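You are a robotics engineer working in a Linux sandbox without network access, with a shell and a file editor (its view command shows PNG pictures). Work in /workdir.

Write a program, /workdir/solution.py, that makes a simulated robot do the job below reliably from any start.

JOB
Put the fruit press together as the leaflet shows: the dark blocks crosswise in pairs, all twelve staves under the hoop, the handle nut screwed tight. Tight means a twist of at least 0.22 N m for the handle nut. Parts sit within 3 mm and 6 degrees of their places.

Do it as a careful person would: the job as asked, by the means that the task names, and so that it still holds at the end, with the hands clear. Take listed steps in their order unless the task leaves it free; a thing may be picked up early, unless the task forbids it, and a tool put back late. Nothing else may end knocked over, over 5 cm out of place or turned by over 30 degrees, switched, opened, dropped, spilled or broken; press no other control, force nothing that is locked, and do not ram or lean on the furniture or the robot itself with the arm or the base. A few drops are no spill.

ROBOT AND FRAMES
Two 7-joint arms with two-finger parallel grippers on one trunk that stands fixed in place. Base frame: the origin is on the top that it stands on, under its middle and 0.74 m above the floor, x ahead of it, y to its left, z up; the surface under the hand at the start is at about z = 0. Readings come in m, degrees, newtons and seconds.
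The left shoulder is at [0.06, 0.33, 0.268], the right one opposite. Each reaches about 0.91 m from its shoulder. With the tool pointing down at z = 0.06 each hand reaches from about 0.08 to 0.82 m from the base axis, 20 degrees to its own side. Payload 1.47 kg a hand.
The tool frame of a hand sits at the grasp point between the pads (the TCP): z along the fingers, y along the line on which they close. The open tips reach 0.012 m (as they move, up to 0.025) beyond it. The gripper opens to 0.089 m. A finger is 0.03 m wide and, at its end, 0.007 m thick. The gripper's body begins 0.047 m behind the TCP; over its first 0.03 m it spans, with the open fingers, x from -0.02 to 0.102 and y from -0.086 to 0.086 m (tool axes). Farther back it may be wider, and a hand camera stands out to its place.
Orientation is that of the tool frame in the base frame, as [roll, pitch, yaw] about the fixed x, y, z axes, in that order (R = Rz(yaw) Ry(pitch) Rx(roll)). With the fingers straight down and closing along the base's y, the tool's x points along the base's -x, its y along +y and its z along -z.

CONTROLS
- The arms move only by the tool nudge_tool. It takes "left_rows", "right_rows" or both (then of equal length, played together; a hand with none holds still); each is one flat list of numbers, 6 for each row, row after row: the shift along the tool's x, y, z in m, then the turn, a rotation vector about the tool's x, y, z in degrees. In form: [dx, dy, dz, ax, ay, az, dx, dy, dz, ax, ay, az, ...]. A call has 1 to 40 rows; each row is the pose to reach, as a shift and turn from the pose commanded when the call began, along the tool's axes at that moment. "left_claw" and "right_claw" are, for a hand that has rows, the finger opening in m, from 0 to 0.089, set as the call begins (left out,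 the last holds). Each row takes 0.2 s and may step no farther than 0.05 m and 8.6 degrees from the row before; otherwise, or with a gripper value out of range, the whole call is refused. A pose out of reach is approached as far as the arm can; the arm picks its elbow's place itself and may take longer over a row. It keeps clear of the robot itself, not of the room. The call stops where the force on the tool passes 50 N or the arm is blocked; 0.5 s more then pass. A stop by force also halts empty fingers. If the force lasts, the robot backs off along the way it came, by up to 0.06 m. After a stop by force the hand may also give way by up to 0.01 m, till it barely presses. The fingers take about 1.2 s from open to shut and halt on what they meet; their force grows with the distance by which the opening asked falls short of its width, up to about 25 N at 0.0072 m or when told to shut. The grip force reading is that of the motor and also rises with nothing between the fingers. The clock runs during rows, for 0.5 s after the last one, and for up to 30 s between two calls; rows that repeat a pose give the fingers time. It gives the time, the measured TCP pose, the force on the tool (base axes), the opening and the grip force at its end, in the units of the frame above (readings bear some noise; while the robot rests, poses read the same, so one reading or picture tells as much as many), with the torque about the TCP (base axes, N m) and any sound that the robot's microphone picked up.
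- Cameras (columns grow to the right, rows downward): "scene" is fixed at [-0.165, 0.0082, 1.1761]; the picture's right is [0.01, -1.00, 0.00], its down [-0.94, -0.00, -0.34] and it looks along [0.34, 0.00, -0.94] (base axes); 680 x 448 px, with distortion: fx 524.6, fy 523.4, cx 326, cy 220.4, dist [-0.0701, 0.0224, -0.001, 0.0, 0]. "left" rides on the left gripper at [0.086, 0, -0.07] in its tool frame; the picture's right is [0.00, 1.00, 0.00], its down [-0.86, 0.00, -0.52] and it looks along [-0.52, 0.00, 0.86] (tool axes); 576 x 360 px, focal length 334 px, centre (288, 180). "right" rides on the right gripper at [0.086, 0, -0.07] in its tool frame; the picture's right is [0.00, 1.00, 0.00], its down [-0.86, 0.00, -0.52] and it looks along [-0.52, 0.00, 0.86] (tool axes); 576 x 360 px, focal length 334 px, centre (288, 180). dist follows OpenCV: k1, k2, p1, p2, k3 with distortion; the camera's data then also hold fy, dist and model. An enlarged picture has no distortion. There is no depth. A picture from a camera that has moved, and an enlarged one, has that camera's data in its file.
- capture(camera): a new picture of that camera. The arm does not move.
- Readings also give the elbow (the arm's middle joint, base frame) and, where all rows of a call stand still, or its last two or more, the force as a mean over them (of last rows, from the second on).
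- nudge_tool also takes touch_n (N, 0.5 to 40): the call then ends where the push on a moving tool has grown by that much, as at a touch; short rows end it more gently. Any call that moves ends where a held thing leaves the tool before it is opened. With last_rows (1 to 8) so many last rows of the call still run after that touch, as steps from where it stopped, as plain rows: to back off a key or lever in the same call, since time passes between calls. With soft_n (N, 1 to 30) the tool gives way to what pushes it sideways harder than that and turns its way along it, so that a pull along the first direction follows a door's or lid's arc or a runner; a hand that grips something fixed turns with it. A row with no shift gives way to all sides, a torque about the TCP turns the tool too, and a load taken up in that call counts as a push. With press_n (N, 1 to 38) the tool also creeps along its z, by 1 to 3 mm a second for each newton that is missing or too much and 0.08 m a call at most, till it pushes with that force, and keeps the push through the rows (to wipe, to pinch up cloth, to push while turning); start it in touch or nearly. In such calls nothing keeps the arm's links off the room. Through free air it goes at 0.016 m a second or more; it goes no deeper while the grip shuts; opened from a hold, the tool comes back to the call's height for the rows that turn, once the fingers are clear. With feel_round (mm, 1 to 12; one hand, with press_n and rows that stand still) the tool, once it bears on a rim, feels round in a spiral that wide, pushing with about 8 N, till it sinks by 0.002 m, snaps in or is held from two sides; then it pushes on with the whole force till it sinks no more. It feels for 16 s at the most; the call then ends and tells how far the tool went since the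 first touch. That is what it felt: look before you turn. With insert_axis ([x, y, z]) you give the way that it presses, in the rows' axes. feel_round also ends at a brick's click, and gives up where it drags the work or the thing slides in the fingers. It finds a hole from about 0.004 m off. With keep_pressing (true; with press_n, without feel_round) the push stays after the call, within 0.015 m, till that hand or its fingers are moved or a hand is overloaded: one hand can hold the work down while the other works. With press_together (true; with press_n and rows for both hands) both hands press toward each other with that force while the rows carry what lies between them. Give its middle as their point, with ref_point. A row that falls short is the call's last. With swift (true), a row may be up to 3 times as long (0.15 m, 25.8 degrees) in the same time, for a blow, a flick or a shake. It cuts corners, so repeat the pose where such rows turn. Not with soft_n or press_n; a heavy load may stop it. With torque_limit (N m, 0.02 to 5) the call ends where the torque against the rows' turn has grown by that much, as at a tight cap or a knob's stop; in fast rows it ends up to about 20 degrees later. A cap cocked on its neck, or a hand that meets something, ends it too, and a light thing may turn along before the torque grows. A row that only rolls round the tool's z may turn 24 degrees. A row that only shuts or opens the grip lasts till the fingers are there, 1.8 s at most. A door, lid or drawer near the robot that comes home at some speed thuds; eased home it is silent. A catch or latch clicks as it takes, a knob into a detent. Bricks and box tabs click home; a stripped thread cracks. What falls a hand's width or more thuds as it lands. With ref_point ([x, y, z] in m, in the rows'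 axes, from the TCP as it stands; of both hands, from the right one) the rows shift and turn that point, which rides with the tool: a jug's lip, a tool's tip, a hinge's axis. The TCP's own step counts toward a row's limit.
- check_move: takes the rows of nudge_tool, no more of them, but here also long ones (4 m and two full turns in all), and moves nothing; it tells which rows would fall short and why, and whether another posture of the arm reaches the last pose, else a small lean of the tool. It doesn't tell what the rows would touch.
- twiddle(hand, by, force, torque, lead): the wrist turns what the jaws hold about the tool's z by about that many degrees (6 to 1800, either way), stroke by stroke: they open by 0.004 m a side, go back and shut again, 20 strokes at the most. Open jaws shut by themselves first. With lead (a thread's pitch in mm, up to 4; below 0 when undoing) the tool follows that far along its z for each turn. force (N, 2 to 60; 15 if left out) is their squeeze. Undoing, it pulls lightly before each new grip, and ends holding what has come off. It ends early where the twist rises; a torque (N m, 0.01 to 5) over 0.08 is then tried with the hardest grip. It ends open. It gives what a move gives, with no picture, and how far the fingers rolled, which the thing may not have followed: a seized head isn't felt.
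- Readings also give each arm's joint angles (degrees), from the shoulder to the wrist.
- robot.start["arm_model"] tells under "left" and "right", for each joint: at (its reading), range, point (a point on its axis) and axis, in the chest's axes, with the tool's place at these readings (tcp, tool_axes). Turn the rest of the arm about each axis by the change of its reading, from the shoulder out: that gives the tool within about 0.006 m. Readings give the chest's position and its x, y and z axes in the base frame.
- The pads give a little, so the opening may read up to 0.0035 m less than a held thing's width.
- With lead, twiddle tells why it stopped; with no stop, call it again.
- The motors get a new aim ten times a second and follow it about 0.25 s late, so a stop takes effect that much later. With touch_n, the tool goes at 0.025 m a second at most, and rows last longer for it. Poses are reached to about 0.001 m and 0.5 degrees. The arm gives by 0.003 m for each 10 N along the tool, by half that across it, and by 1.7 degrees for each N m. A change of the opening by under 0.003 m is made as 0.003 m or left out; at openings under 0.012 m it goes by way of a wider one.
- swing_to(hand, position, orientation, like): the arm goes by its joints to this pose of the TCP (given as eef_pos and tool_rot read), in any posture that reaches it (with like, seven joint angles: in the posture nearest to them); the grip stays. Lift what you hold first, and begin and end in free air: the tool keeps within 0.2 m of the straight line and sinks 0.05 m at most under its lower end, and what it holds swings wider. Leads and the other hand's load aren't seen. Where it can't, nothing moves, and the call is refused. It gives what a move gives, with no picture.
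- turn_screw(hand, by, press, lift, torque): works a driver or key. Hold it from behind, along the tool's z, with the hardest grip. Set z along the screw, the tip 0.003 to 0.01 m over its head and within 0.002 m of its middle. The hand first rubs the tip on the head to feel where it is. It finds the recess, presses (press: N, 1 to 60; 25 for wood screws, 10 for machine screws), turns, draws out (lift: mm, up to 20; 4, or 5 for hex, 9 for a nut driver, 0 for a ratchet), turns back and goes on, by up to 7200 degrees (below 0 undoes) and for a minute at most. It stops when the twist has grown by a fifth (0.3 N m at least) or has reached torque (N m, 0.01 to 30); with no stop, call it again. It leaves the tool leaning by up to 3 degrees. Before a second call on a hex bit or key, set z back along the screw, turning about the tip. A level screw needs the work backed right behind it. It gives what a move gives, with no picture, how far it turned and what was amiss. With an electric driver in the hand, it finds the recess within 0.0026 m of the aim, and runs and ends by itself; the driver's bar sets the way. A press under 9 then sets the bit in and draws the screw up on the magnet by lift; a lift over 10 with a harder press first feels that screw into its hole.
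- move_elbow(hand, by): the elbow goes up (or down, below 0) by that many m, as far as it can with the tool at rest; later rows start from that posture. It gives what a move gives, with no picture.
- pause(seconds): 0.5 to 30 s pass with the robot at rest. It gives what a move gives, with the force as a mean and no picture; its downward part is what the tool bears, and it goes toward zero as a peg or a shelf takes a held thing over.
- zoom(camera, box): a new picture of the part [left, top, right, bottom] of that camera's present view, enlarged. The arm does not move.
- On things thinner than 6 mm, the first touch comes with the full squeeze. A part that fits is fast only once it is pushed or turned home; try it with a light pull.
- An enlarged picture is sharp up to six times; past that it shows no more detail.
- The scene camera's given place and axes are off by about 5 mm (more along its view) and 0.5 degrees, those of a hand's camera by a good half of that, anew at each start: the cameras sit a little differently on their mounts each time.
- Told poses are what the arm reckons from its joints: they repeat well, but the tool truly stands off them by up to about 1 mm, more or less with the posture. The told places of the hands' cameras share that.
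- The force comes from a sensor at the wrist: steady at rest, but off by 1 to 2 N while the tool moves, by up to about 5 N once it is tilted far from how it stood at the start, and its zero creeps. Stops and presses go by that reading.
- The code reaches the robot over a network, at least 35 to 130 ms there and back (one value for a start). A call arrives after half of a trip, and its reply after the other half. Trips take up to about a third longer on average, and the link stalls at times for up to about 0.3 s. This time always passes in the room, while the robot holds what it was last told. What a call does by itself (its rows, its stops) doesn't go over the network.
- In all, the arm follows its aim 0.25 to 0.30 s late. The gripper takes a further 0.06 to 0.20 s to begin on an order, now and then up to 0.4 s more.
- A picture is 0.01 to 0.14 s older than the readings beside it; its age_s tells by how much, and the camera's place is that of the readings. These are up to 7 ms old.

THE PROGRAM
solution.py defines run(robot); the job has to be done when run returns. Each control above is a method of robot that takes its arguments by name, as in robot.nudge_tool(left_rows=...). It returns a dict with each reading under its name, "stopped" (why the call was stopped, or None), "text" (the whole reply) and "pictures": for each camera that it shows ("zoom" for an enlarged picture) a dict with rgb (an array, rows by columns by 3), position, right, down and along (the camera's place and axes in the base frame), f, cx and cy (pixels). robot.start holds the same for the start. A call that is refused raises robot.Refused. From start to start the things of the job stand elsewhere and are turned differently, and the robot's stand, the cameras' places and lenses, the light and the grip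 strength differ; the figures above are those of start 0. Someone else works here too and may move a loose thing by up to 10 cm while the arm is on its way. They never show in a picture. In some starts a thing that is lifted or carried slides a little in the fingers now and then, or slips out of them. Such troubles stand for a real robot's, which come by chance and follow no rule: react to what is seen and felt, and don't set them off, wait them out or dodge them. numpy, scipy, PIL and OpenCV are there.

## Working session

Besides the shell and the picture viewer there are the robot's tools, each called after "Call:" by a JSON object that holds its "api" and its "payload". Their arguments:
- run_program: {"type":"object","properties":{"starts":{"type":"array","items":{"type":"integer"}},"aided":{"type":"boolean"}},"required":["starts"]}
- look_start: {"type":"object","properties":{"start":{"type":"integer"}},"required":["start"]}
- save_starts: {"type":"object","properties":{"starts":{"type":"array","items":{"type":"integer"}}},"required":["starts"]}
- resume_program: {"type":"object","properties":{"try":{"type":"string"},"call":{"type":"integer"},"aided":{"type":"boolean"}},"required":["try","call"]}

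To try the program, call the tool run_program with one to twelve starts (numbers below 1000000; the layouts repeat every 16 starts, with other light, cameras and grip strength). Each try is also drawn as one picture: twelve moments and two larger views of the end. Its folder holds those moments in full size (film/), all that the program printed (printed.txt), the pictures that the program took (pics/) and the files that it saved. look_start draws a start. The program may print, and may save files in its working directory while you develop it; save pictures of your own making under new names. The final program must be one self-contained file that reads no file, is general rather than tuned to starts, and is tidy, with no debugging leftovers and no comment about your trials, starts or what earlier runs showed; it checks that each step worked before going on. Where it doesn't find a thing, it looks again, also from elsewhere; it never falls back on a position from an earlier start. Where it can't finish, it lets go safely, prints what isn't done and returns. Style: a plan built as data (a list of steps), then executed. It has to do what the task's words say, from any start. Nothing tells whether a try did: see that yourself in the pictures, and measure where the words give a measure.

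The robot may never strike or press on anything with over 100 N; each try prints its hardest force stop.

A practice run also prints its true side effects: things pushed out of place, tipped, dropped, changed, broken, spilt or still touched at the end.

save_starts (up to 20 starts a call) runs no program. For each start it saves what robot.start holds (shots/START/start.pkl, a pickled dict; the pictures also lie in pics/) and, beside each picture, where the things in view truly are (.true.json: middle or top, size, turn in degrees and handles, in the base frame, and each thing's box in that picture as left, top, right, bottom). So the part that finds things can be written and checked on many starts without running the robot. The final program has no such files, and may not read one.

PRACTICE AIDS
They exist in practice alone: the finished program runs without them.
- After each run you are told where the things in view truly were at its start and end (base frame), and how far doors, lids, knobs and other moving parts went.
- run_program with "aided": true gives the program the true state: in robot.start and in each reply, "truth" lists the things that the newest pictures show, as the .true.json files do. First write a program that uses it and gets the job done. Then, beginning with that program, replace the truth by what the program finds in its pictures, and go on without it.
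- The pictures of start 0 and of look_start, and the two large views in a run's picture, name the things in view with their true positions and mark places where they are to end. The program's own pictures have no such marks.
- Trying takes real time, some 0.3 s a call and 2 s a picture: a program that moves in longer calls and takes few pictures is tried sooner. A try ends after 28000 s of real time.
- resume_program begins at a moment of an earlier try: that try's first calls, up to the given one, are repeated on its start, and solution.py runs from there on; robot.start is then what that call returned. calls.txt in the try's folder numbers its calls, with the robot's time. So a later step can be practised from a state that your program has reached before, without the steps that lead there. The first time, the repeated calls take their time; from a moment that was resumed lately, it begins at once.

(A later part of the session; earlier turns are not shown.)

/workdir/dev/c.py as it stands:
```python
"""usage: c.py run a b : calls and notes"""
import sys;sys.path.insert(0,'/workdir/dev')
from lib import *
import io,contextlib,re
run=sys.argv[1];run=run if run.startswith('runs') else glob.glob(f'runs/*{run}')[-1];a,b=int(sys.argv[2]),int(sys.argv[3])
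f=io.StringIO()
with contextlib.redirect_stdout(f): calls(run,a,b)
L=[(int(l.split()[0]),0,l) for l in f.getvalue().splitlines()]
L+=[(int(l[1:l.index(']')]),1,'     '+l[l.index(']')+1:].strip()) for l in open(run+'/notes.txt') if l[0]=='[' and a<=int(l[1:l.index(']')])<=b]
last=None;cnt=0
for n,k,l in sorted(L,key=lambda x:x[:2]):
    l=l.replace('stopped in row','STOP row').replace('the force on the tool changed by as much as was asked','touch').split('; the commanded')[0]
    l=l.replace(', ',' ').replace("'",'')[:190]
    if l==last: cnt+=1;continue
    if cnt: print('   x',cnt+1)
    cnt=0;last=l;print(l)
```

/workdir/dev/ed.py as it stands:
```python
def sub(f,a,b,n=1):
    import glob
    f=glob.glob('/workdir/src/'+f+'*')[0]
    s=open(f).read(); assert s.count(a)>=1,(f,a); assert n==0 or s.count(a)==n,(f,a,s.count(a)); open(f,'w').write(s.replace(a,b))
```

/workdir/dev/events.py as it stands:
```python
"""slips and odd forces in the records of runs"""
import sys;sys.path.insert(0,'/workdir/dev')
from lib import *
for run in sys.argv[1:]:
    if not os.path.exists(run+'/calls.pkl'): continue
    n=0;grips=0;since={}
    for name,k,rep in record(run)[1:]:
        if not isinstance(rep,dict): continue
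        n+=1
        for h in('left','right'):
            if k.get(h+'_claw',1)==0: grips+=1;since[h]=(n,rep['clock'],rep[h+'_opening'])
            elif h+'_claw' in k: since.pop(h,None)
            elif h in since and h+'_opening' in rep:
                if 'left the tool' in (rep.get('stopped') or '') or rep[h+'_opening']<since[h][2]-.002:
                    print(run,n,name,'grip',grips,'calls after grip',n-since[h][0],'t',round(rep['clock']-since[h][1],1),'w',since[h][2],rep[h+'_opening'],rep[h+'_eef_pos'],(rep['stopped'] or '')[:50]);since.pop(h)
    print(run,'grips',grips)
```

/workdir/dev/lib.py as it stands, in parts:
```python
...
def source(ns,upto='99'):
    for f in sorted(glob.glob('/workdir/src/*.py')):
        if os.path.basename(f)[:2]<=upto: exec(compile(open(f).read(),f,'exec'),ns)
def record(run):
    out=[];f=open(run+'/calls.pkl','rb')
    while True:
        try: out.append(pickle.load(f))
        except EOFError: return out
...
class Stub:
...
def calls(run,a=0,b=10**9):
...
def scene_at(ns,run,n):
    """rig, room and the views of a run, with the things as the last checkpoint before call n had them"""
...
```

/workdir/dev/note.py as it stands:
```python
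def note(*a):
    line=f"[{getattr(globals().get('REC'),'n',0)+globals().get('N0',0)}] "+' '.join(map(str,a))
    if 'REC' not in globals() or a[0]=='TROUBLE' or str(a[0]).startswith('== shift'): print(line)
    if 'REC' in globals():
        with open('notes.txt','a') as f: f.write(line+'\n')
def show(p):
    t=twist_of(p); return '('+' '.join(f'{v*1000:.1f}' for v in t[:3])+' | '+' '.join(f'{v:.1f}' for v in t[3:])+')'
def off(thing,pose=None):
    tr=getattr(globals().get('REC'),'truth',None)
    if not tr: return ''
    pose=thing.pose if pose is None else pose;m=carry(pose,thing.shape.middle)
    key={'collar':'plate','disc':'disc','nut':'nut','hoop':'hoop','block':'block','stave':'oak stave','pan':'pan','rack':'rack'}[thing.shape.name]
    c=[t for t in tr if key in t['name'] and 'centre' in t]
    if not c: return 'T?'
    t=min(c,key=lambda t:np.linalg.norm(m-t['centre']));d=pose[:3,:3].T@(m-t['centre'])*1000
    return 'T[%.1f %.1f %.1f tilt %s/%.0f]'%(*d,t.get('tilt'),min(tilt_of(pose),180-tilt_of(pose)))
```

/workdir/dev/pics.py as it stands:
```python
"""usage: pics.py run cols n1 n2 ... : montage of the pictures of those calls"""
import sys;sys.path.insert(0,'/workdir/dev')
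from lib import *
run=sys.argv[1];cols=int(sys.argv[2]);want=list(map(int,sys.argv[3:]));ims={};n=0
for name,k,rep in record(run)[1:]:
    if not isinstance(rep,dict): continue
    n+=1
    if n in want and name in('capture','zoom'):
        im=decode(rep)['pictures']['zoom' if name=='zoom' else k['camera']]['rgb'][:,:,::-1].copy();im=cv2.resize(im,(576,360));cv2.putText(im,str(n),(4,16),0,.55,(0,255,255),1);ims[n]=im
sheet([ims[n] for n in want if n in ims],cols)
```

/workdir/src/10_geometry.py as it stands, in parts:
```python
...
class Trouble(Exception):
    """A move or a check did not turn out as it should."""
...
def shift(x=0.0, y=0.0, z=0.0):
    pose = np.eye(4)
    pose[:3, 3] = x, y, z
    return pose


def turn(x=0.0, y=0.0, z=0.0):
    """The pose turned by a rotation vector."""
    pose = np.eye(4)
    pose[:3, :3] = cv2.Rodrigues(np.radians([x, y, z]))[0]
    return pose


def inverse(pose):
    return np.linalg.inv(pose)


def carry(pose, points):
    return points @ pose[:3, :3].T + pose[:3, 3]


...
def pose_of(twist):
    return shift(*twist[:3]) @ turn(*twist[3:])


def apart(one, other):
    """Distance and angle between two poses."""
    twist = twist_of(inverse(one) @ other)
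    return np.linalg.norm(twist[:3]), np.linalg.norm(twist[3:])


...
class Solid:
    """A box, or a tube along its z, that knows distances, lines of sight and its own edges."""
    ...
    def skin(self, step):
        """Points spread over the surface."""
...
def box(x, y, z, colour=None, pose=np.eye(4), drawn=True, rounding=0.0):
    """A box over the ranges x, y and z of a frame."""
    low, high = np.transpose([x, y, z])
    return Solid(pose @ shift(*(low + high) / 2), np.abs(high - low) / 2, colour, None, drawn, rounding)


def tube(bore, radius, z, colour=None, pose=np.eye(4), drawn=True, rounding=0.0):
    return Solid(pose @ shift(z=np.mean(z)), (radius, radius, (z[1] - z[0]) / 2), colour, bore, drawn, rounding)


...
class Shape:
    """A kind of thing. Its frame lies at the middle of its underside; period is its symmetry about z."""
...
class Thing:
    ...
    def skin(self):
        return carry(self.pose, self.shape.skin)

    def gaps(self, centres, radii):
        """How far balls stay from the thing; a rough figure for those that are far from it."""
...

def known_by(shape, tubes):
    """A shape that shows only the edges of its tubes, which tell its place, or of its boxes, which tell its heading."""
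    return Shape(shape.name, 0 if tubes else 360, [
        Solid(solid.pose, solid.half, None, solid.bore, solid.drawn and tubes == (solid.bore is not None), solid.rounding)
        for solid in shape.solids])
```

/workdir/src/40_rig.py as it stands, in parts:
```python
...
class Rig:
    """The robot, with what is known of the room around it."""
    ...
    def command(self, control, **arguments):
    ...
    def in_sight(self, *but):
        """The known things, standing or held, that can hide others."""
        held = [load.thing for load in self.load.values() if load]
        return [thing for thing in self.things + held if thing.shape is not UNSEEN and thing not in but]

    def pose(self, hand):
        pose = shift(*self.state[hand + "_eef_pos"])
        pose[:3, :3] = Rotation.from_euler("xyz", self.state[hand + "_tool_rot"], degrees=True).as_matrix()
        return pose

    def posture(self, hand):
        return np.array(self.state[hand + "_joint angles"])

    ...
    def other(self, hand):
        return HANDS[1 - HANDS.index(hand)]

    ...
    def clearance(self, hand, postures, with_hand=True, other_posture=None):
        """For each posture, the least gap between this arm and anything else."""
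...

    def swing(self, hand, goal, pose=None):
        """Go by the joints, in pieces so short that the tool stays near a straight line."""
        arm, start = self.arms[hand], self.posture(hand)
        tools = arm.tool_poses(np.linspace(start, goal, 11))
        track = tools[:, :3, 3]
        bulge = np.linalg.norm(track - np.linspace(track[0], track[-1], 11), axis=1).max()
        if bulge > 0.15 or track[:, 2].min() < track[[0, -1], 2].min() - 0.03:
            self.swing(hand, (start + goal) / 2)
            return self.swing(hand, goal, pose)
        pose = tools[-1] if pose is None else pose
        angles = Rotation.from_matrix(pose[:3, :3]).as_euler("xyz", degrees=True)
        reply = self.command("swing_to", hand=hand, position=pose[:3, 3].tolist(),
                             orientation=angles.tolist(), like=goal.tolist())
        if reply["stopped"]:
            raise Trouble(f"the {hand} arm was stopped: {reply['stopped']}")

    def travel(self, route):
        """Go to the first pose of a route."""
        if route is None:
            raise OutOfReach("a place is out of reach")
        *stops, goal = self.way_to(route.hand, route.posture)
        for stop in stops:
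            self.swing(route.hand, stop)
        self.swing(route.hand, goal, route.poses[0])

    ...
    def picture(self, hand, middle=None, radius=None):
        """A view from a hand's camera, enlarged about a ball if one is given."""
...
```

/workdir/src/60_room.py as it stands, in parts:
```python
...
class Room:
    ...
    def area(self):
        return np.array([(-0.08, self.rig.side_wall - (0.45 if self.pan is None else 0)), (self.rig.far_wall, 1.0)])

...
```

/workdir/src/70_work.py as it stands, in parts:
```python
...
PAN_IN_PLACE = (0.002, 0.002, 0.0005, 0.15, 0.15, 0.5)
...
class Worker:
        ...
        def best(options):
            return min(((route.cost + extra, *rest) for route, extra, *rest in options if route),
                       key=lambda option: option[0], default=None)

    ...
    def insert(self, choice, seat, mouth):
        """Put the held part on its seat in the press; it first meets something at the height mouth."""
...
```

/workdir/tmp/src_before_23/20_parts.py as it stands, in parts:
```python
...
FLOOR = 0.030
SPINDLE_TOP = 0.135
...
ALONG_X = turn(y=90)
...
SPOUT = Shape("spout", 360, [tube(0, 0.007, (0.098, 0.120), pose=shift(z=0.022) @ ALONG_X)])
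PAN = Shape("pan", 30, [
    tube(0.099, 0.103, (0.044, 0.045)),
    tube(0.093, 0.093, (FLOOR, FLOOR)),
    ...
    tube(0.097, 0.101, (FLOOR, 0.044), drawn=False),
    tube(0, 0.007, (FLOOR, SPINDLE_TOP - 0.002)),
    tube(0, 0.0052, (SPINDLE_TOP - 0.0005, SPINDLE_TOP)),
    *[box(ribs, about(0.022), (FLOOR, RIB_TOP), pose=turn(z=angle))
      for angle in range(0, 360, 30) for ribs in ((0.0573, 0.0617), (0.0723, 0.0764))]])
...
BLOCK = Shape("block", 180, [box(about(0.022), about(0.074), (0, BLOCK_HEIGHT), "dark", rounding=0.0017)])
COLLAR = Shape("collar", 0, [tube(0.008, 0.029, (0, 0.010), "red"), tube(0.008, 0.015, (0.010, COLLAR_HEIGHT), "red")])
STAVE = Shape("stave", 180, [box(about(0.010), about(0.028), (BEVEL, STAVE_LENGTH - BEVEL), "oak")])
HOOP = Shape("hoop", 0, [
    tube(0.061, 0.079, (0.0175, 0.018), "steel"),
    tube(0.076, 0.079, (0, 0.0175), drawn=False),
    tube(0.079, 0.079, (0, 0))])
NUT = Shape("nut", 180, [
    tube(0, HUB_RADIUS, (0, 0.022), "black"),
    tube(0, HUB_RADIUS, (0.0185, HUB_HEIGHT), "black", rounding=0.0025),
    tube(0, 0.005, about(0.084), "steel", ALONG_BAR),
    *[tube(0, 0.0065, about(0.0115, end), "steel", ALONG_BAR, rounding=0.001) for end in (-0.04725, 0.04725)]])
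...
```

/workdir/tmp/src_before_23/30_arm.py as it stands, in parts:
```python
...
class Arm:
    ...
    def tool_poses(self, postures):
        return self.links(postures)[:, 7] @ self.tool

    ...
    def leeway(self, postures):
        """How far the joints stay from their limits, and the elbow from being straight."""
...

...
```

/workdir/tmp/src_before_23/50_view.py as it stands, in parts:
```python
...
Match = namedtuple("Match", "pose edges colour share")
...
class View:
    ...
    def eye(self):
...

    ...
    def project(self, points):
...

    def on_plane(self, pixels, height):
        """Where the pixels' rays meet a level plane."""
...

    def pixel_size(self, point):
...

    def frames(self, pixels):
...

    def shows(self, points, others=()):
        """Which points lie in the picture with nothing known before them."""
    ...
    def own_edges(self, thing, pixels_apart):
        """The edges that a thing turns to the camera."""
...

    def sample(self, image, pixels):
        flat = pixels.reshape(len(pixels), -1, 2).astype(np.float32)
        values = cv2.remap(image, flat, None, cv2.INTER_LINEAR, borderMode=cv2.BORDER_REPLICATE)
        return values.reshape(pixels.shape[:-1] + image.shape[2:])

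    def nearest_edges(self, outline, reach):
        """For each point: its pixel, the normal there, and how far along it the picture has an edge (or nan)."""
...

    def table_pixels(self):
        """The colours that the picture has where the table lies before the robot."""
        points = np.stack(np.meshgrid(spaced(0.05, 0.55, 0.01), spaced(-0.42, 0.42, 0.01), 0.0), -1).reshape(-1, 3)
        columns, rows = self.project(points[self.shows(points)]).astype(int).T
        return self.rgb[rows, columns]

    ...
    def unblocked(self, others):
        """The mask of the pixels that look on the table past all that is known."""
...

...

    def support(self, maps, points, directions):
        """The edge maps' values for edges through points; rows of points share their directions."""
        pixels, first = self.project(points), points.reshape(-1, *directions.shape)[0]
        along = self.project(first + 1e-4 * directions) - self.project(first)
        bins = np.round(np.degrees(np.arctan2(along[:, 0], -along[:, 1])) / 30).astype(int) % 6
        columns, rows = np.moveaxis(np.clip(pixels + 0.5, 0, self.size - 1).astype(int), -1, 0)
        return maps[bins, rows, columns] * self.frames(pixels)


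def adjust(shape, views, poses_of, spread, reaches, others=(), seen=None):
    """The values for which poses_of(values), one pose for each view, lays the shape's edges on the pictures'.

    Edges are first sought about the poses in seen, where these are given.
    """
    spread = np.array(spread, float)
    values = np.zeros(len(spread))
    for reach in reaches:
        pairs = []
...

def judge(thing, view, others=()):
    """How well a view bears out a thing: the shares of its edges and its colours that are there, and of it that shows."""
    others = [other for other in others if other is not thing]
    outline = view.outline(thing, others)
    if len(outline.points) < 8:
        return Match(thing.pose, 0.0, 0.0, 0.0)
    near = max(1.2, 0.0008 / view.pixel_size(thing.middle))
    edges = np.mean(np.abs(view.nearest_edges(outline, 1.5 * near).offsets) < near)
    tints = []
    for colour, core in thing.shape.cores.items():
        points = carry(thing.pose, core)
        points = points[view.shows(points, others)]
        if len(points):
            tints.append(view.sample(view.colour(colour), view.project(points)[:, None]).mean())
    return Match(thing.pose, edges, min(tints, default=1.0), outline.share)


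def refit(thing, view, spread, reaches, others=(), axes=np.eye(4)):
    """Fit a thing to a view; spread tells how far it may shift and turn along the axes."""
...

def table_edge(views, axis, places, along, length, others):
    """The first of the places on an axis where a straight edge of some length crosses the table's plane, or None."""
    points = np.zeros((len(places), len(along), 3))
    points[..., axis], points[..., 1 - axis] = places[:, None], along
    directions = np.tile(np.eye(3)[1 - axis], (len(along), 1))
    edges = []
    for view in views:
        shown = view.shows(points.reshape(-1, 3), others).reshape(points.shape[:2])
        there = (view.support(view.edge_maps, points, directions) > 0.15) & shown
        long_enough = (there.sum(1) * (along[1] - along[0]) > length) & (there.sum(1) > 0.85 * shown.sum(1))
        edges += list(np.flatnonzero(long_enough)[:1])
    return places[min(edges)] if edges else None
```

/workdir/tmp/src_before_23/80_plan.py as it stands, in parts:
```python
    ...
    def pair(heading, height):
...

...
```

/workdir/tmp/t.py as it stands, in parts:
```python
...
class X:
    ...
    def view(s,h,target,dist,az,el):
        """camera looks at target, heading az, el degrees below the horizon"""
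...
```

View /workdir/tmp/a.png

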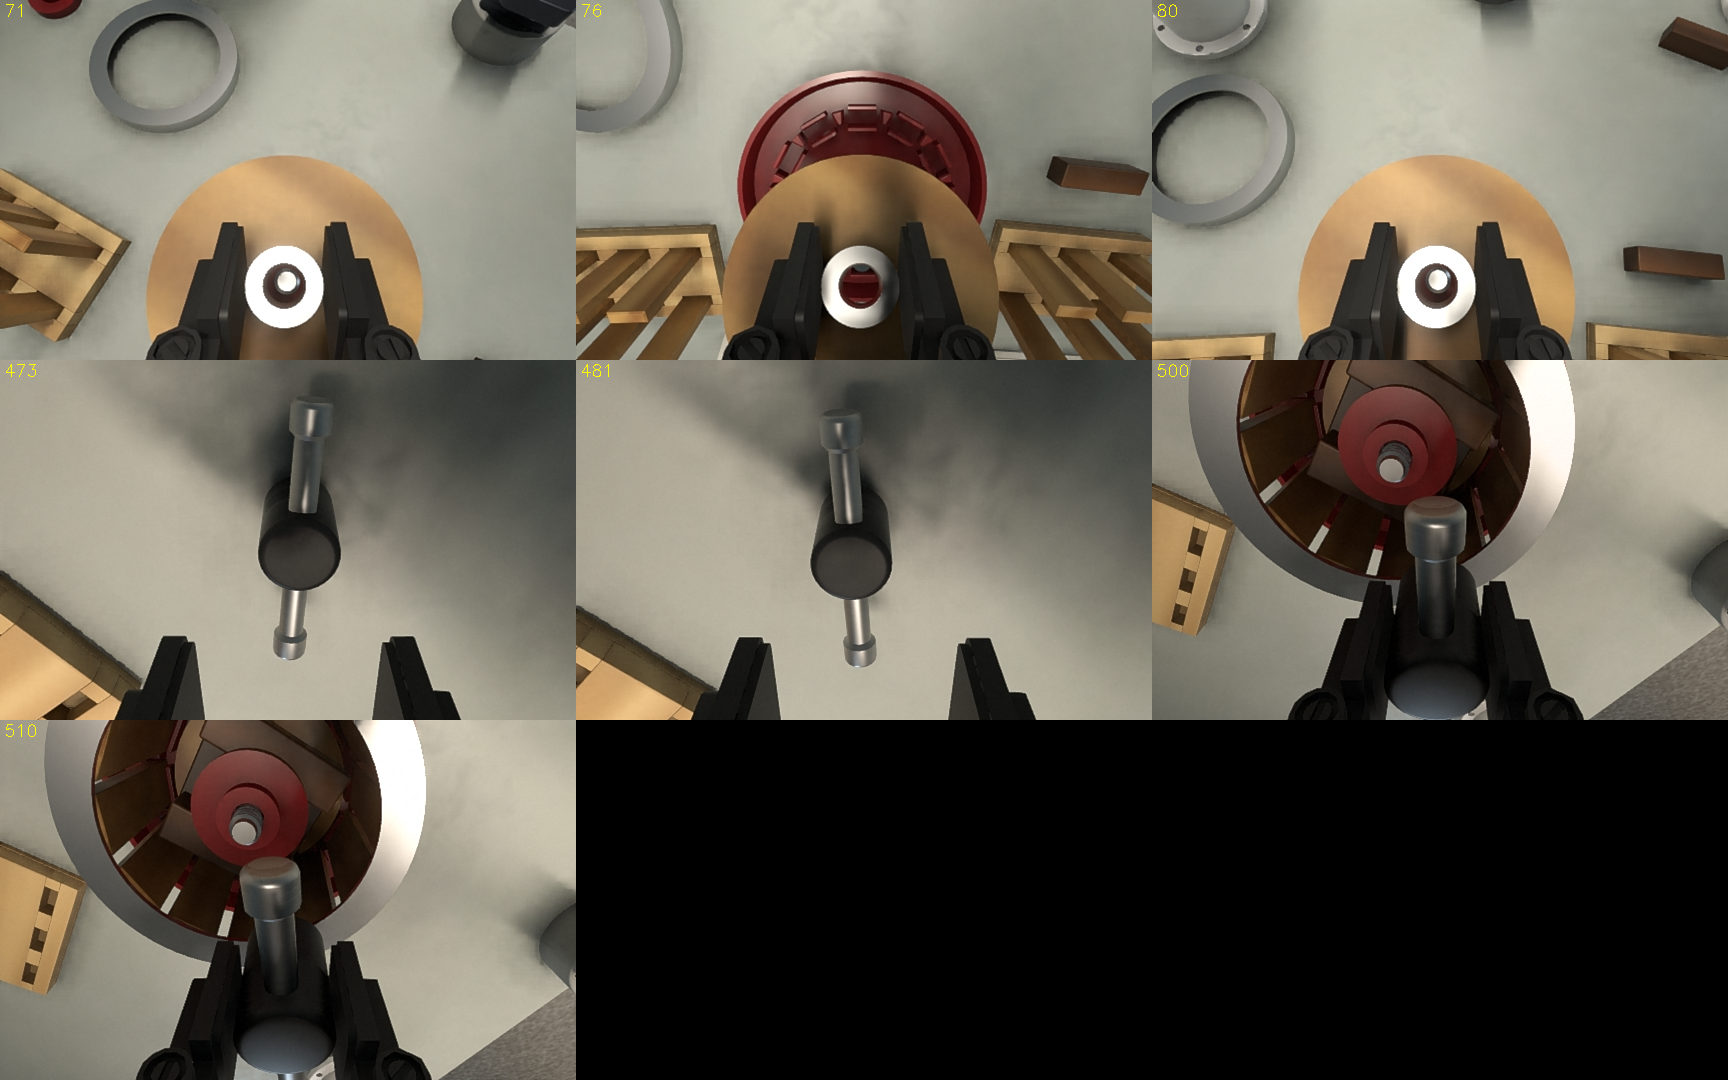

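```bash
cd /workdir; export OMP_NUM_THREADS=1 OPENBLAS_NUM_THREADS=1; cat > dev/t_ref.py <<'E'
import sys;sys.path.insert(0,'/workdir/dev')
from lib import *
ns=globals();source(ns);exec(open('/workdir/dev/note.py').read())
for run in sys.argv[1:]:
    if not os.path.exists(run+'/calls.pkl'): continue
    rec=record(run)
    if 'arm_model' not in rec[0][2]: continue
    rig=Rig(Stub(rec[0][2]));n=0
    for name,k,rep in rec[1:]:
        if isinstance(rep,dict):
            n+=1
            if 'left_eef_pos' in rep: rig.state=rep
        else:
            h=k.get('hand');print(run,n,name,h,rep[:60])
            if name=='swing_to':
                a,b=rig.posture(h),np.array(k['like']);path=np.linspace(a,b,21);T=rig.arms[h].tool_poses(path)[:,:3,3]
                arm=rig.arms[h];things=rig.things;rig.things=[];rig.ground=-1;rig.side_wall=-9;rig.far_wall=9
                print('  ',a.round(),b.round(),T[0].round(3),T[-1].round(3),'bulge',np.linalg.norm(T-np.linspace(T[0],T[-1],21),axis=1).max().round(3),'zmin',T[:,2].min().round(3),'self',rig.clearance(h,path).min().round(3),'leeway',arm.leeway(path).min().round())
                rig.things=things;print('   pole',rig.clearance(h,path).min().round(3))
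E
python3 dev/t_ref.py runs/00[89]* runs/01* runs/02* 2>&1 | tail -40; python3 dev/events.py runs/023*; python3 dev/c.py 023_start47 556 564
```

```text
runs/023_start45 463 swing_to left it found no way there; nothing moved
   [ 70.  59.  -1.  50. -46.  53.  82.] [  64.   56.    0.   58.  -16.   38. -151.] [ 0.446 -0.369  0.168] [ 0.433 -0.381  0.148] bulge 0.009 zmin 0.147 self 0.037 leeway 24.0
   pole 0.037
runs/023_start48 44 swing_to left it found no way there; nothing moved
   [  53.  -17.   -1.  137.   30.   88. -136.] [ 63.  -7.   3. 126. -47.  53.  93.] [0.131 0.042 0.237] [ 0.356 -0.071  0.277] bulge 0.073 zmin 0.208 self 0.117 leeway 38.0
   pole 0.061
runs/023_start45 grips 20
runs/023_start46 grips 35
runs/023_start47 562 swing_to grip 22 calls after grip 25 t 50.9 w 0.0313 0.0 [0.3025, 0.2068, 0.2003] stopped (right hand): the held thing left the tool
runs/023_start47 grips 22
runs/023_start48 grips 37
runs/023_start49 162 nudge_tool grip 6 calls after grip 2 t 3.0 w 0.0304 0.0 [0.2375, -0.4558, 0.1479] stopped in row 5 (left hand): the held thing left 
runs/023_start49 grips 6
runs/023_start50 grips 35
556 swing r  [0.3886 0.0031 0.2749] [180.0 -10.8 -44.9] F [-0.4 -1.0 -3.3] w 0.0309 922.8 
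557 swing r  [0.3888 0.0041 0.215] [180.0 -11.0 -45.0] F [-0.7 -0.9 -2.6] w 0.0309 923.7 
558 capture r
559 swing r  [0.3026 0.0901 0.3373] [180.0 -10.9 135.0] F [-0.4 -0.4 -2.2] w 0.0309 929.4 
560 capture r
561 zoom r
     seek pan (361.0 30.0 -0.0 | -0.1 0.1 0.4) [((361.1 30.3 -0.0 | -0.1 0.2 0.2) array([0.66 1.   0.63]) T[-6.6 0.5 8.4 tilt 0/0])]
     turn pan [0.1 0.1 0.1]
     TROUBLE the pan does not show
562 swing r  [0.3025 0.2068 0.2003] [179.7 -2.5 -39.0] F [-2.0 -0.5 -1.3] w 0.0 938.5 stopped (right hand): the held thing left the tool
     TROUBLE the nut slipped out of the fingers
563 nudge r {right_claw: 0.042} [0.3037 0.2073 0.2013] [-180.0 -2.6 -39.3] F [-0.3 -0.8 0.3] w 0.042 940.1 
564 swing r  [0.3555 0.0738 0.6442] [-149.3 39.4 -75.6] F [-0.1 -0.8 0.0] w 0.042 943.0 
```

```bash
cd /workdir; export OMP_NUM_THREADS=1 OPENBLAS_NUM_THREADS=1; python3 dev/c.py 023_start47 562 578 | cut -c1-120; python3 dev/pics.py runs/023_start47 3 544 554 560 565 566 567 568 569 570 571 572 573 574 575 576
```

```text
562 swing r  [0.3025 0.2068 0.2003] [179.7 -2.5 -39.0] F [-2.0 -0.5 -1.3] w 0.0 938.5 stopped (right hand): the held thi
     TROUBLE the nut slipped out of the fingers
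563 nudge r {right_claw: 0.042} [0.3037 0.2073 0.2013] [-180.0 -2.6 -39.3] F [-0.3 -0.8 0.3] w 0.042 940.1 
564 swing r  [0.3555 0.0738 0.6442] [-149.3 39.4 -75.6] F [-0.1 -0.8 0.0] w 0.042 943.0 
565 swing r  [0.3029 0.1302 0.2059] [-179.8 -1.1 -90.0] F [-0.4 -1.2 -0.1] w 0.042 945.1 
566 capture r
567 swing r  [0.3028 0.1299 0.2663] [-179.8 -1.0 -90.0] F [-0.5 -0.6 0.1] w 0.042 947.7 
568 swing r  [0.2862 0.2218 0.4067] [-179.8 -21.0 134.9] F [-0.5 -0.7 0.5] w 0.042 952.9 
569 swing r  [0.287 0.2215 0.347] [-179.8 -21.1 134.9] F [-0.2 -0.4 0.9] w 0.042 953.9 
570 capture r
571 swing r  [0.3618 0.2641 0.3373] [179.9 -11.0 44.9] F [0.0 -0.8 0.0] w 0.042 957.5 
572 capture r
573 swing r  [0.3498 0.1588 0.2905] [179.9 -11.1 -44.8] F [-0.1 -0.8 0.0] w 0.042 960.9 
574 capture r
575 swing r  [0.3498 0.2517 0.2906] [-179.9 -11.3 45.0] F [-0.1 -0.5 0.2] w 0.042 964.2 
576 capture r
     TROUBLE could not find the nut again
577 swing r  [0.3571 0.2583 0.2053] [-179.9 -1.0 44.9] F [0.0 -1.4 -0.1] w 0.042 965.9 
578 capture r
```

View /workdir/tmp/a.png

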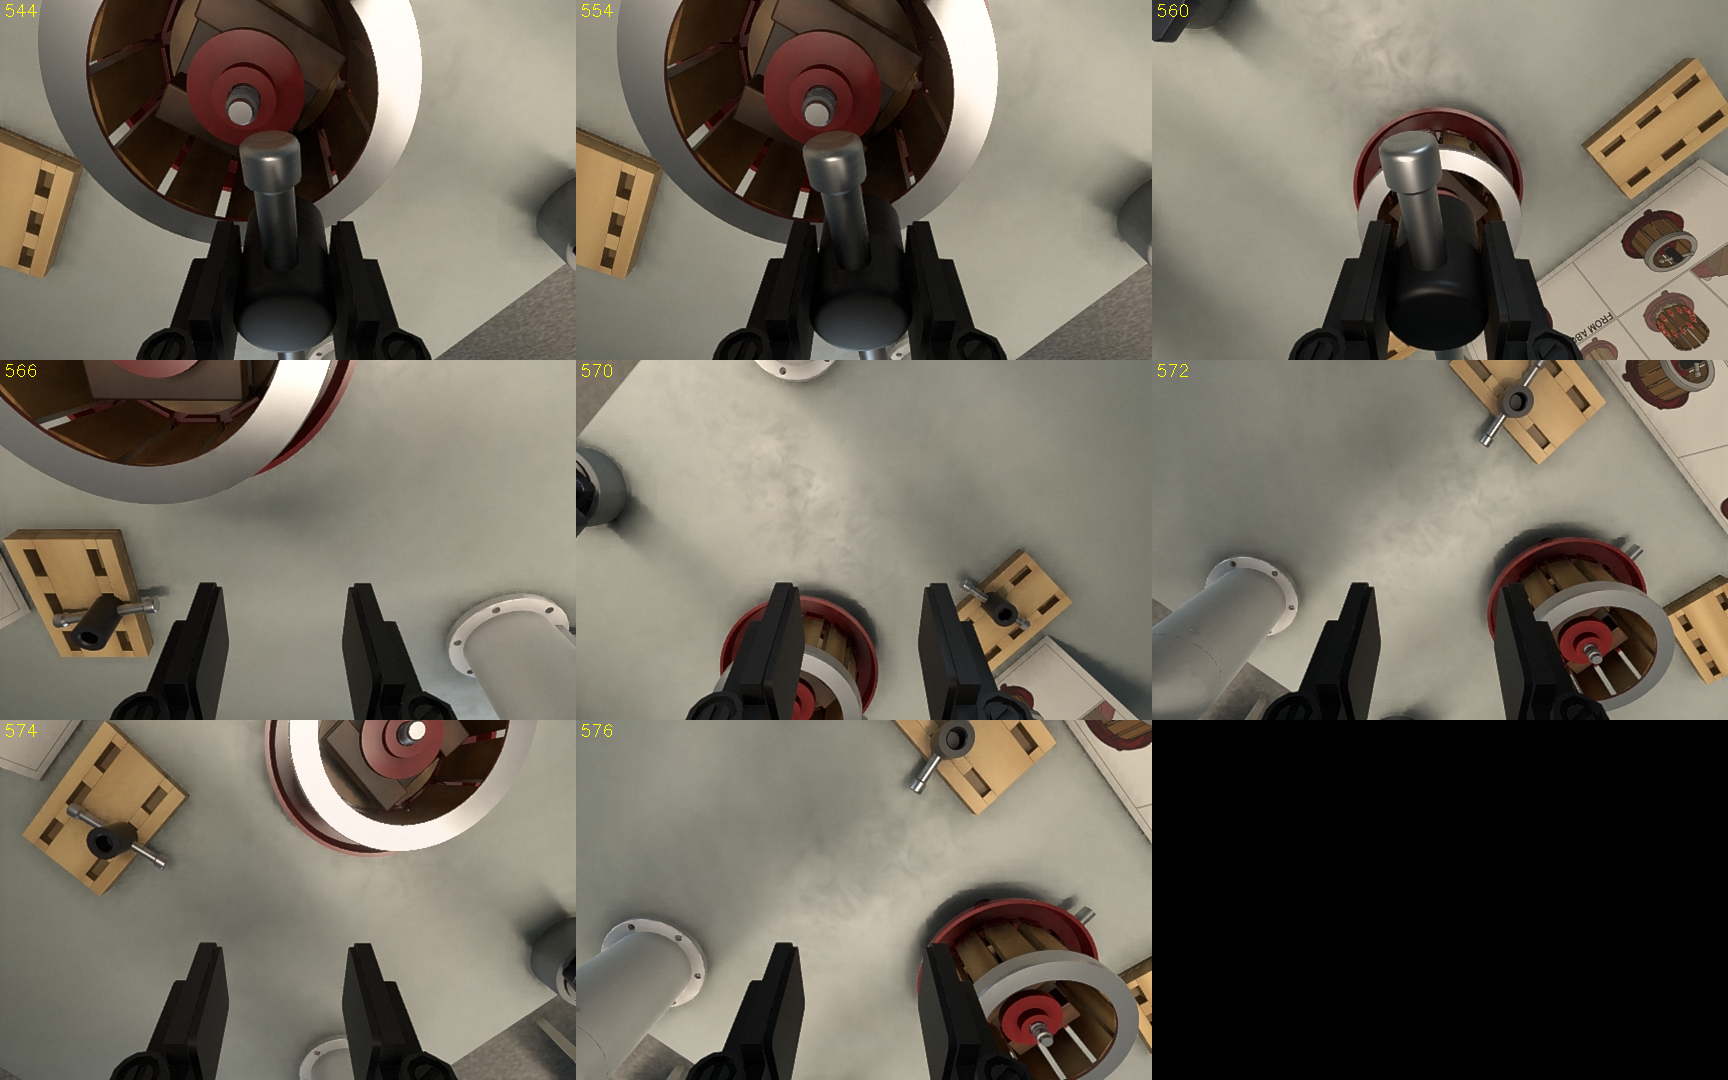

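```bash
cd /workdir; export OMP_NUM_THREADS=1 OPENBLAS_NUM_THREADS=1; cat > dev/t_spin.py <<'E'
import sys;sys.path.insert(0,'/workdir/dev')
from lib import *
ns=globals();source(ns);exec(open('/workdir/dev/note.py').read())
SP=Shape("spindle", 0, [tube(0, 0.007, (0.118, SPINDLE_TOP - 0.002)), tube(0, 0.0052, (SPINDLE_TOP - 0.0005, SPINDLE_TOP))])
ims=[]
for run in sys.argv[1:]:
    notes=open(run+'/notes.txt').read().splitlines()
    n0=[int(l[1:l.index(']')]) for l in notes if 'STEP 20' in l]
    if not n0: continue
    n1=[int(l[1:l.index(']')]) for l in notes if 'STEP 21' in l]+[9999]
    rig,room,V=scene_at(ns,run,n0[0])
    for l in notes:
        n=int(l[1:l.index(']')])
        if '] pan' in l and n0[0]-2<=n<n1[0]:
            v=V[n];others=rig.in_sight(room.pan)
            m=refit(Thing(SP,room.pan.pose),v,PAN_IN_PLACE,(0.003,0.002,0.001,0.0006),others)
            f=[refit(Thing(SP,room.pan.pose@shift(*d)),v,PAN_IN_PLACE,(0.003,0.002,0.001,0.0006),others).edges for d in ((.008,0),(0,.008),(-.02,0),(0,-.02))]
            print(run[-2:],l[:64].ljust(64),show(inverse(room.pan.pose)@m.pose)[:16],np.round(m[1:],2),np.round(f,2))
E
python3 dev/t_spin.py runs/022* runs/023*
```

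```text
41 [490] pan (-0.1 0.0 -0.2 | -0.0 -0.1 0.0) [0.75 0.99 0.18]       (-0.1 -0.3 -0.0  [0.91 1.   1.  ] [0.69 0.46 0.25 0.35]
41 [492] pan (-0.1 0.5 -0.4 | -0.1 -0.0 -0.0) [0.64 0.81 0.3 ]      (-0.1 0.6 -0.0 | [0.86 1.   1.  ] [0.43 0.27 0.35 0.4 ]
41 [546] pan (1.5 -1.4 -0.0 | -0.0 -0.0 0.2) [0.78 0.76 0.07]       (1.4 -1.4 -0.1 | [0.83 1.   1.  ] [0.24 0.34 0.39 0.37]
44 [470] pan (0.2 -0.0 -0.0 | -0.0 -0.1 0.2) [0.77 0.97 0.17]       (-0.4 -0.2 -0.0  [0.85 1.   1.  ] [0.51 0.43 0.33 0.19]
44 [472] pan (-0.2 0.1 -0.2 | -0.1 -0.0 -0.1) [0.64 0.86 0.31]      (-0.1 0.5 0.0 |  [0.85 1.   1.  ] [0.5  0.47 0.3  0.22]
44 [540] pan (0.1 0.5 0.0 | -0.0 -0.0 -0.1) [0.23 0.18 0.05]        (-1.2 1.1 -0.0 | [0.56 1.   1.  ] [0.32 0.33 0.35 0.32]
45 [454] pan (-0.6 0.2 0.2 | -0.1 0.1 0.1) [0.82 1.   0.18]         (0.4 0.5 0.1 | - [0.89 1.   1.  ] [0.21 0.36 0.22 0.38]
46 [475] pan (-0.4 -0.2 0.3 | -0.0 -0.2 -0.0) [0.86 0.94 0.18]      (-1.4 0.4 -0.0 | [0.89 1.   1.  ] [0.71 0.4  0.32 0.38]
46 [477] pan (0.3 -0.4 -0.6 | -0.0 -0.0 0.1) [0.77 0.91 0.3 ]       (0.2 -0.1 -0.0 | [0.88 1.   1.  ] [0.51 0.24 0.48 0.2 ]
46 [518] pan (-0.6 0.7 0.2 | -0.0 0.0 0.1) [0.78 1.   0.06]         (-0.3 -0.4 -0.0  [0.9 1.  1. ] [0.44 0.33 0.33 0.29]
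47 [449] pan (0.4 0.5 -0.0 | 0.1 0.1 0.1) [0.82 1.   0.16]          (0.6 -0.2 -0.1 | [0.93 1.   1.  ] [0.48 0.29 0.35 0.29]
47 [500] pan (-0.8 -1.6 0.1 | -0.0 -0.0 -0.1) [0.69 0.22 0.07]      (-0.8 -1.5 -0.1  [0.85 1.   1.  ] [0.23 0.32 0.36 0.45]
47 [510] pan (-1.1 -1.4 0.0 | -0.0 -0.0 -0.2) [0.57 0.02 0.07]      (-0.7 -1.5 -0.1  [0.85 1.   1.  ] [0.28 0.36 0.4  0.6 ]
47 [544] pan (-0.4 -0.0 -0.4 | -0.0 0.0 -0.0) [0.67 0.01 0.07]      (-0.6 -1.9 -0.1  [0.85 1.   1.  ] [0.22 0.38 0.35 0.4 ]
47 [554] pan (-0.5 0.6 -0.4 | 0.0 0.0 0.1) [0.63 0.16 0.06]         (-0.6 -1.5 -0.1  [0.84 1.   1.  ] [0.38 0.38 0.31 0.56]Traceback (most recent call last):
  File "/workdir/dev/t_spin.py", line 15, in <module>
    v=V[n];others=rig.in_sight(room.pan)
      ~^^^
KeyError: 540
```

```bash
cd /workdir; rm -rf tmp/src_before_24; cp -r src tmp/src_before_24; python3 - <<'E'
import sys,re;sys.path.insert(0,'dev')
from ed import sub
def between(f,a,b,new):
    import glob
    f=glob.glob('/workdir/src/'+f+'*')[0];s=open(f).read();i=s.index(a);j=s.index(b,i) if b else len(s);open(f,'w').write(s[:i]+new+s[j:])
# ---- parts
sub('20','''PAN = Shape("pan", 30, [
''','''SPINDLE = Shape("spindle", 0, [
    tube(0, 0.007, (FLOOR, SPINDLE_TOP - 0.002)),
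    tube(0, 0.0052, (SPINDLE_TOP - 0.0005, SPINDLE_TOP))])
PAN = Shape("pan", 30, [
''')
sub('20','''    tube(0, 0.007, (FLOOR, SPINDLE_TOP - 0.002)),
    tube(0, 0.0052, (SPINDLE_TOP - 0.0005, SPINDLE_TOP)),
    *[box(ribs''','''    *SPINDLE.solids,
    *[box(ribs''')
open('src/20_parts.py','w').write(open('tmp/x','w').write('') and '' or open('tmp/src_before_24/20_parts.py').read()) if False else None
s=open('src/20_parts.py').read().rstrip('\n')+'''


def laid(shape, way):
    """The pose of a shape that is turned in some way and lies on the table at the origin."""
    return shift(*-carry(way, shape.middle)[:2], -carry(way, shape.skin)[:, 2].min()) @ way


# How a part may rest on the table, first of all as it is laid out.
RESTS = {
    BLOCK: [np.eye(4), laid(BLOCK, ALONG_X)],
    COLLAR: [np.eye(4), laid(COLLAR, ALONG_X), laid(COLLAR, turn(y=180))],
    STAVE: [np.eye(4), laid(STAVE, ALONG_X), laid(STAVE, ALONG_X @ turn(z=90))],
    HOOP: [np.eye(4), laid(HOOP, turn(y=180))],
    NUT: [laid(NUT, ALONG_X), np.eye(4), laid(NUT, turn(y=180))]}


'''
open('src/20_parts.py','w').write(s)
sub('10','''def known_by(shape, tubes):
    """A shape that shows only the edges of its tubes, which tell its place, or of its boxes, which tell its heading."""
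    return Shape(shape.name, 0 if tubes else 360, [
        Solid(solid.pose, solid.half, None, solid.bore, solid.drawn and tubes == (solid.bore is not None), solid.rounding)
        for solid in shape.solids])
''','''def round_parts(shape):
    """A shape that is known by the edges of its tubes alone, whichever way it is turned."""
    return Shape(shape.name, 0, [Solid(solid.pose, solid.half, None, solid.bore, solid.drawn and solid.bore is not None)
                                 for solid in shape.solids])
''')
# ---- rig
between('40','    def swing(self','    def travel(self','''    def swing(self, hand, goal, pose=None):
        """Go by the joints, in pieces so short that the tool stays near a straight line and the robot takes them."""
        arm, start = self.arms[hand], self.posture(hand)
        tools = arm.tool_poses(np.linspace(start, goal, 11))
        track, pose = tools[:, :3, 3], tools[-1] if pose is None else pose
        bulge = np.linalg.norm(track - np.linspace(track[0], track[-1], 11), axis=1).max()
        if bulge < 0.15 and track[:, 2].min() > track[[0, -1], 2].min() - 0.03:
            angles = Rotation.from_matrix(pose[:3, :3]).as_euler("xyz", degrees=True)
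            try:
                stopped = self.command("swing_to", hand=hand, position=pose[:3, 3].tolist(),
                                       orientation=angles.tolist(), like=goal.tolist())["stopped"]
                if stopped:
                    raise Trouble(f"the {hand} arm was stopped: {stopped}")
                return
            except OutOfReach:
                note("refused", start.round(), goal.round())
                if np.abs(goal - start).max() < 30:
                    raise
        self.swing(hand, (start + goal) / 2)
        self.swing(hand, goal, pose)

''')
# ---- view
between('50','def judge(thing','def table_edge','''def judge(thing, views, others=()):
    """How well views bear out a thing: the shares of its edges and of its colours that are there, and of it that shows.

    Of several views, the last share is that of the second best.
    """
    others = [other for other in others if other is not thing]
    edges, colours, shares = np.transpose([view.verdict(thing, others) for view in views])
    weights = shares / max(shares.sum(), 1e-9)
    return Match(thing.pose, weights @ edges, weights @ colours, np.sort(shares)[-2:][0])


def merit(match):
    return match.edges * match.colour * min(1, 0.4 + match.share)


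def believable(match, share=0.45, colour=0.6):
    return match.edges > 0.6 and match.colour >= colour and match.share > share


def refit(thing, views, spread, reaches, others=(), axes=np.eye(4)):
    """Fit a thing to views; spread tells how far it may shift and turn along the axes."""
    others = [other for other in others if other is not thing]
    hinge = shift(*thing.middle)
    hinge[:3, :3] = axes[:3, :3]
    rest = inverse(hinge) @ thing.pose
    twist = adjust(thing.shape, views, lambda twist: [hinge @ pose_of(twist) @ rest] * len(views), spread, reaches, others)
    return judge(Thing(thing.shape, hinge @ pose_of(twist) @ rest), views, others)


def best_fit(thing, *how):
    """Refit a thing. A middling match may have caught a wrong edge, and is tried anew from a little aside."""
    match = refit(thing, *how)
    starts = [turn(z=angle) @ shift(0.005) for angle in range(0, 360, 60)] if 0.35 < match.edges < 0.8 else []
    return max([match] + [refit(Thing(thing.shape, shift(*start[:3, 3]) @ match.pose), *how) for start in starts], key=merit)


def distinct(shape, scored, distance, angle, most):
    """The best of scored poses that lie farther from each other than a distance or an angle."""
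    chosen, marks = [], []
    for _, pose in sorted(scored, key=lambda pair: -pair[0]):
        middle = carry(pose, shape.middle)
        if all(np.linalg.norm(middle - mark) > distance or apart(pose, other)[1] > angle for other, mark in zip(chosen, marks)):
            chosen.append(pose)
            marks.append(middle)
            if len(chosen) == most:
                break
    return chosen


def hunt(view, shape, poses, others, area, most=6):
    """Places in a view where a thing may lie in one of the poses, shifted over an area; the likeliest first."""
    corners = view.on_plane(np.array([(0, 0), (0, 1), (1, 0), (1, 1)]) * view.size, 0)[:, :2]
    low, high = np.maximum(corners.min(0) - shape.radius, area[0]), np.minimum(corners.max(0) + shape.radius, area[1])
    step = max(0.004, shape.radius / 35)
    spots = np.stack(np.meshgrid(np.arange(low[0], high[0], step), np.arange(low[1], high[1], step), 0.0), -1).reshape(-1, 3)
    if not len(spots):
        return []
    free = view.unblocked(others)
    maps, found = view.edge_maps * free, []
    colour, core = next(iter(shape.cores.items()), (None, None))
    if colour:
        core, tint = core[::max(1, len(core) // 10)], view.colour(colour) * free
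        size = view.pixel_size(view.on_plane(view.centre[None], 0)[0])
        close = cv2.distanceTransform((tint < 0.5).astype(np.uint8), cv2.DIST_L2, 3) < (0.004 + np.ptp(core, axis=0).max() / 2) / size
        spots = spots[view.lookup(close, spots + carry(poses[0], shape.middle))]
    for pose in poses:
        tints = view.lookup(tint, spots[:, None] + carry(pose, core)).mean(1) if colour else np.ones(len(spots))
        for places, shares in clusters(shape, spots[tints > 0.45], tints[tints > 0.45]):
            scores = view.edge_scores(maps, shape, pose, places) + 0.2 * (shares - 1)
            found += [(scores[index], shift(*places[index]) @ pose) for index in np.argsort(-scores)[:4] if scores[index] > 0.05]
    return distinct(shape, found, 0.6 * shape.radius, 360, most)


def clusters(shape, places, values):
    """Places, and values that go with them, in groups from which a shape looks much the same."""
    cells = np.floor(places[:, :2] / (0.08 + shape.radius)) @ (1, 1000)
    return [(places[cells == cell], values[cells == cell]) for cell in np.unique(cells)]


def all_ways(shape):
    """Orientations about ten degrees apart that cover all the ways in which a shape can be turned."""
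    rolls = range(0, shape.period or 1, 10 if np.ptp(shape.skin[:, :2]) > 0.04 else 22)
    return [turn(z=heading) @ turn(y=tilt) @ turn(z=roll)
            for tilt in range(0, 91 if shape.reversible else 181, 9)
            for heading in np.linspace(0, 360, 1 + int(40 * np.sin(np.radians(tilt))), endpoint=False) for roll in rolls]


def rummage(views, shape, others, spot):
    """Poses in which a thing may lie near a spot any way up, also on or against others; the likeliest first.

    They are tried wherever the views, taken together, leave room for the thing's colour.
    """
    colour, core = next(iter(shape.cores.items()))
    step, counts = 0.004, (110, 110, 42)
    points = spot + step * (np.indices(counts).reshape(3, -1).T - (55, 55, -0.5))
    tinted = np.array([view.lookup(view.colour(colour), points) > 0.3 for view in views])
    likely = np.flatnonzero(tinted.sum(0) >= 2)
    shown = np.array([view.shows(points[likely], others) for view in views])
    votes = (shown & tinted[:, likely]).sum(0)
    free = np.min([other.gaps(points[likely], 0.0) for other in others], axis=0) > 0.001
    likely = likely[free & (votes >= 2) & (votes > 0.7 * shown.sum(0))]
    cells, room = np.transpose(np.unravel_index(likely, counts)), np.zeros(counts)
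    room.flat[likely] = 1
    room, cells = np.pad(room, 20), cells + 20
    anchor = core[np.linalg.norm(core - core.mean(0), axis=1).argmin()]
    core, found = core[np.linspace(0, len(core) - 1, 12).astype(int)], []
    for way in all_ways(shape):
        pose = way @ shift(*-anchor)
        fills = room[tuple((cells[:, None] + np.round(carry(pose, core) / step).astype(int)).T)].mean(0)
        fits = (fills > 0.55) & (points[likely, 2] + carry(pose, shape.skin)[:, 2].min() > -0.006)
        for places, shares in clusters(shape, points[likely[fits]], fills[fits]):
            scores = np.mean([view.edge_scores(view.edge_maps, shape, pose, places) for view in views], axis=0) + 0.2 * shares
            found.append((scores.max(), shift(*places[scores.argmax()]) @ pose))
    return distinct(shape, found, 0.012, 15, 30)


''')
sub('50','''    def table_pixels(self):
''','''    def verdict(self, thing, others):
        """The shares of a thing's edges and of its colours that the picture has, and the share of it that shows."""
        outline = self.outline(thing, others)
        if len(outline.points) < 8:
            return 0.0, 0.0, 0.0
        near = max(1.2, 0.0008 / self.pixel_size(thing.middle))
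        edges = np.mean(np.abs(self.nearest_edges(outline, 1.5 * near).offsets) < near)
        tints = []
        for colour, core in thing.shape.cores.items():
            points = carry(thing.pose, core)
            points = points[self.shows(points, others)]
            if len(points):
                tints.append(self.lookup(self.colour(colour), points).mean())
        return edges, min(tints, default=1.0), outline.share

    def table_pixels(self):
''')
sub('50','''    def sample(self, image, pixels):
''','''    def lookup(self, image, points, layers=()):
        """An image's values where the points show; nought for those outside the picture."""
        pixels = self.project(points)
        columns, rows = np.moveaxis(np.clip(pixels + 0.5, 0, self.size - 1).astype(int), -1, 0)
        return image[(*layers, rows, columns)] * self.frames(pixels)

    def sample(self, image, pixels):
''')
between('50','    def support(self','def adjust(','''    def support(self, maps, points, directions):
        """The edge maps' values for edges through points; rows of points share their directions."""
        first = points.reshape(-1, *directions.shape)[0]
        along = self.project(first + 1e-4 * directions) - self.project(first)
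        return self.lookup(maps, points, [np.round(np.degrees(np.arctan2(along[:, 0], -along[:, 1])) / 30).astype(int) % 6])

    def edge_scores(self, maps, shape, pose, places):
        """How well edge maps bear out a shape in a pose that is shifted to each of some neighbouring places."""
        middle = places.mean(0)
        points, directions = self.own_edges(Thing(shape, shift(*middle) @ pose), max(5, 0.1 * shape.radius / self.pixel_size(middle)))
        return self.support(maps, points - middle + places[:, None], directions).mean(1) if len(points) else np.zeros(len(places))


''')
E
grep -n "refit(\|judge(" src/60* src/70* | cut -c1-170
```

```text
src/60_room.py:100:            matches += [refit(Thing(shape, pose), view, spread, FROM_AFAR, others) for pose in [*guesses, *starts]]
src/60_room.py:140:        worth = [sum((match.edges - 0.3) * match.share for match in (judge(Thing(shape, pose), view, others) for view in views))
src/60_room.py:158:            matches = [refit(Thing(PAN, pose), view, UNCALIBRATED, (0.003, 0.003, 0.002, 0.001))
src/60_room.py:181:        note("calib", hand, len(views), twist_of(rig.camera_error[hand]), self.pan.pose[:2, 3], round(heading_of(self.pan.pose), 1), np.round([judge(se
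src/60_room.py:269:                note("seek", shape.name, show(glimpse.pose), [(show(one.pose), np.round(judge(one, closer, self.rig.in_sight(*group))[1:], 2), off(grou
src/60_room.py:284:        elif len(group) == 1 or not believable(judge(thing, self.search(hand, group, whole), self.things), share=0.2):
src/70_work.py:66:        return refit(Thing(thing.shape, pose), view, freedom * IN_FINGERS, (0.002, 0.001, 0.0006), others, view.tool).pose
src/70_work.py:133:        match = refit(whole, view, spread, FROM_NEAR, self.rig.in_sight(*group), whole.pose)
src/70_work.py:170:        note("in hand", show(inverse(view.tool @ load.in_hand) @ thing.pose), np.round(judge(thing, view, rig.things)[1:], 2), off(thing))
src/70_work.py:177:        match = refit(pan, view, PAN_IN_PLACE, (0.003, 0.002, 0.001, 0.001), self.rig.in_sight())
src/70_work.py:193:            if judge(thing, view, rig.things).edges < 0.55:
src/70_work.py:292:            match = refit(Thing(thing.shape, goal), view, ON_SEAT, FROM_NEAR, rig.in_sight(thing))
src/70_work.py:361:        match = max((refit(Thing(NUT, nut.pose @ turn(z=angle)), view, ON_SPINDLE, FROM_NEAR, rig.in_sight(nut))
```

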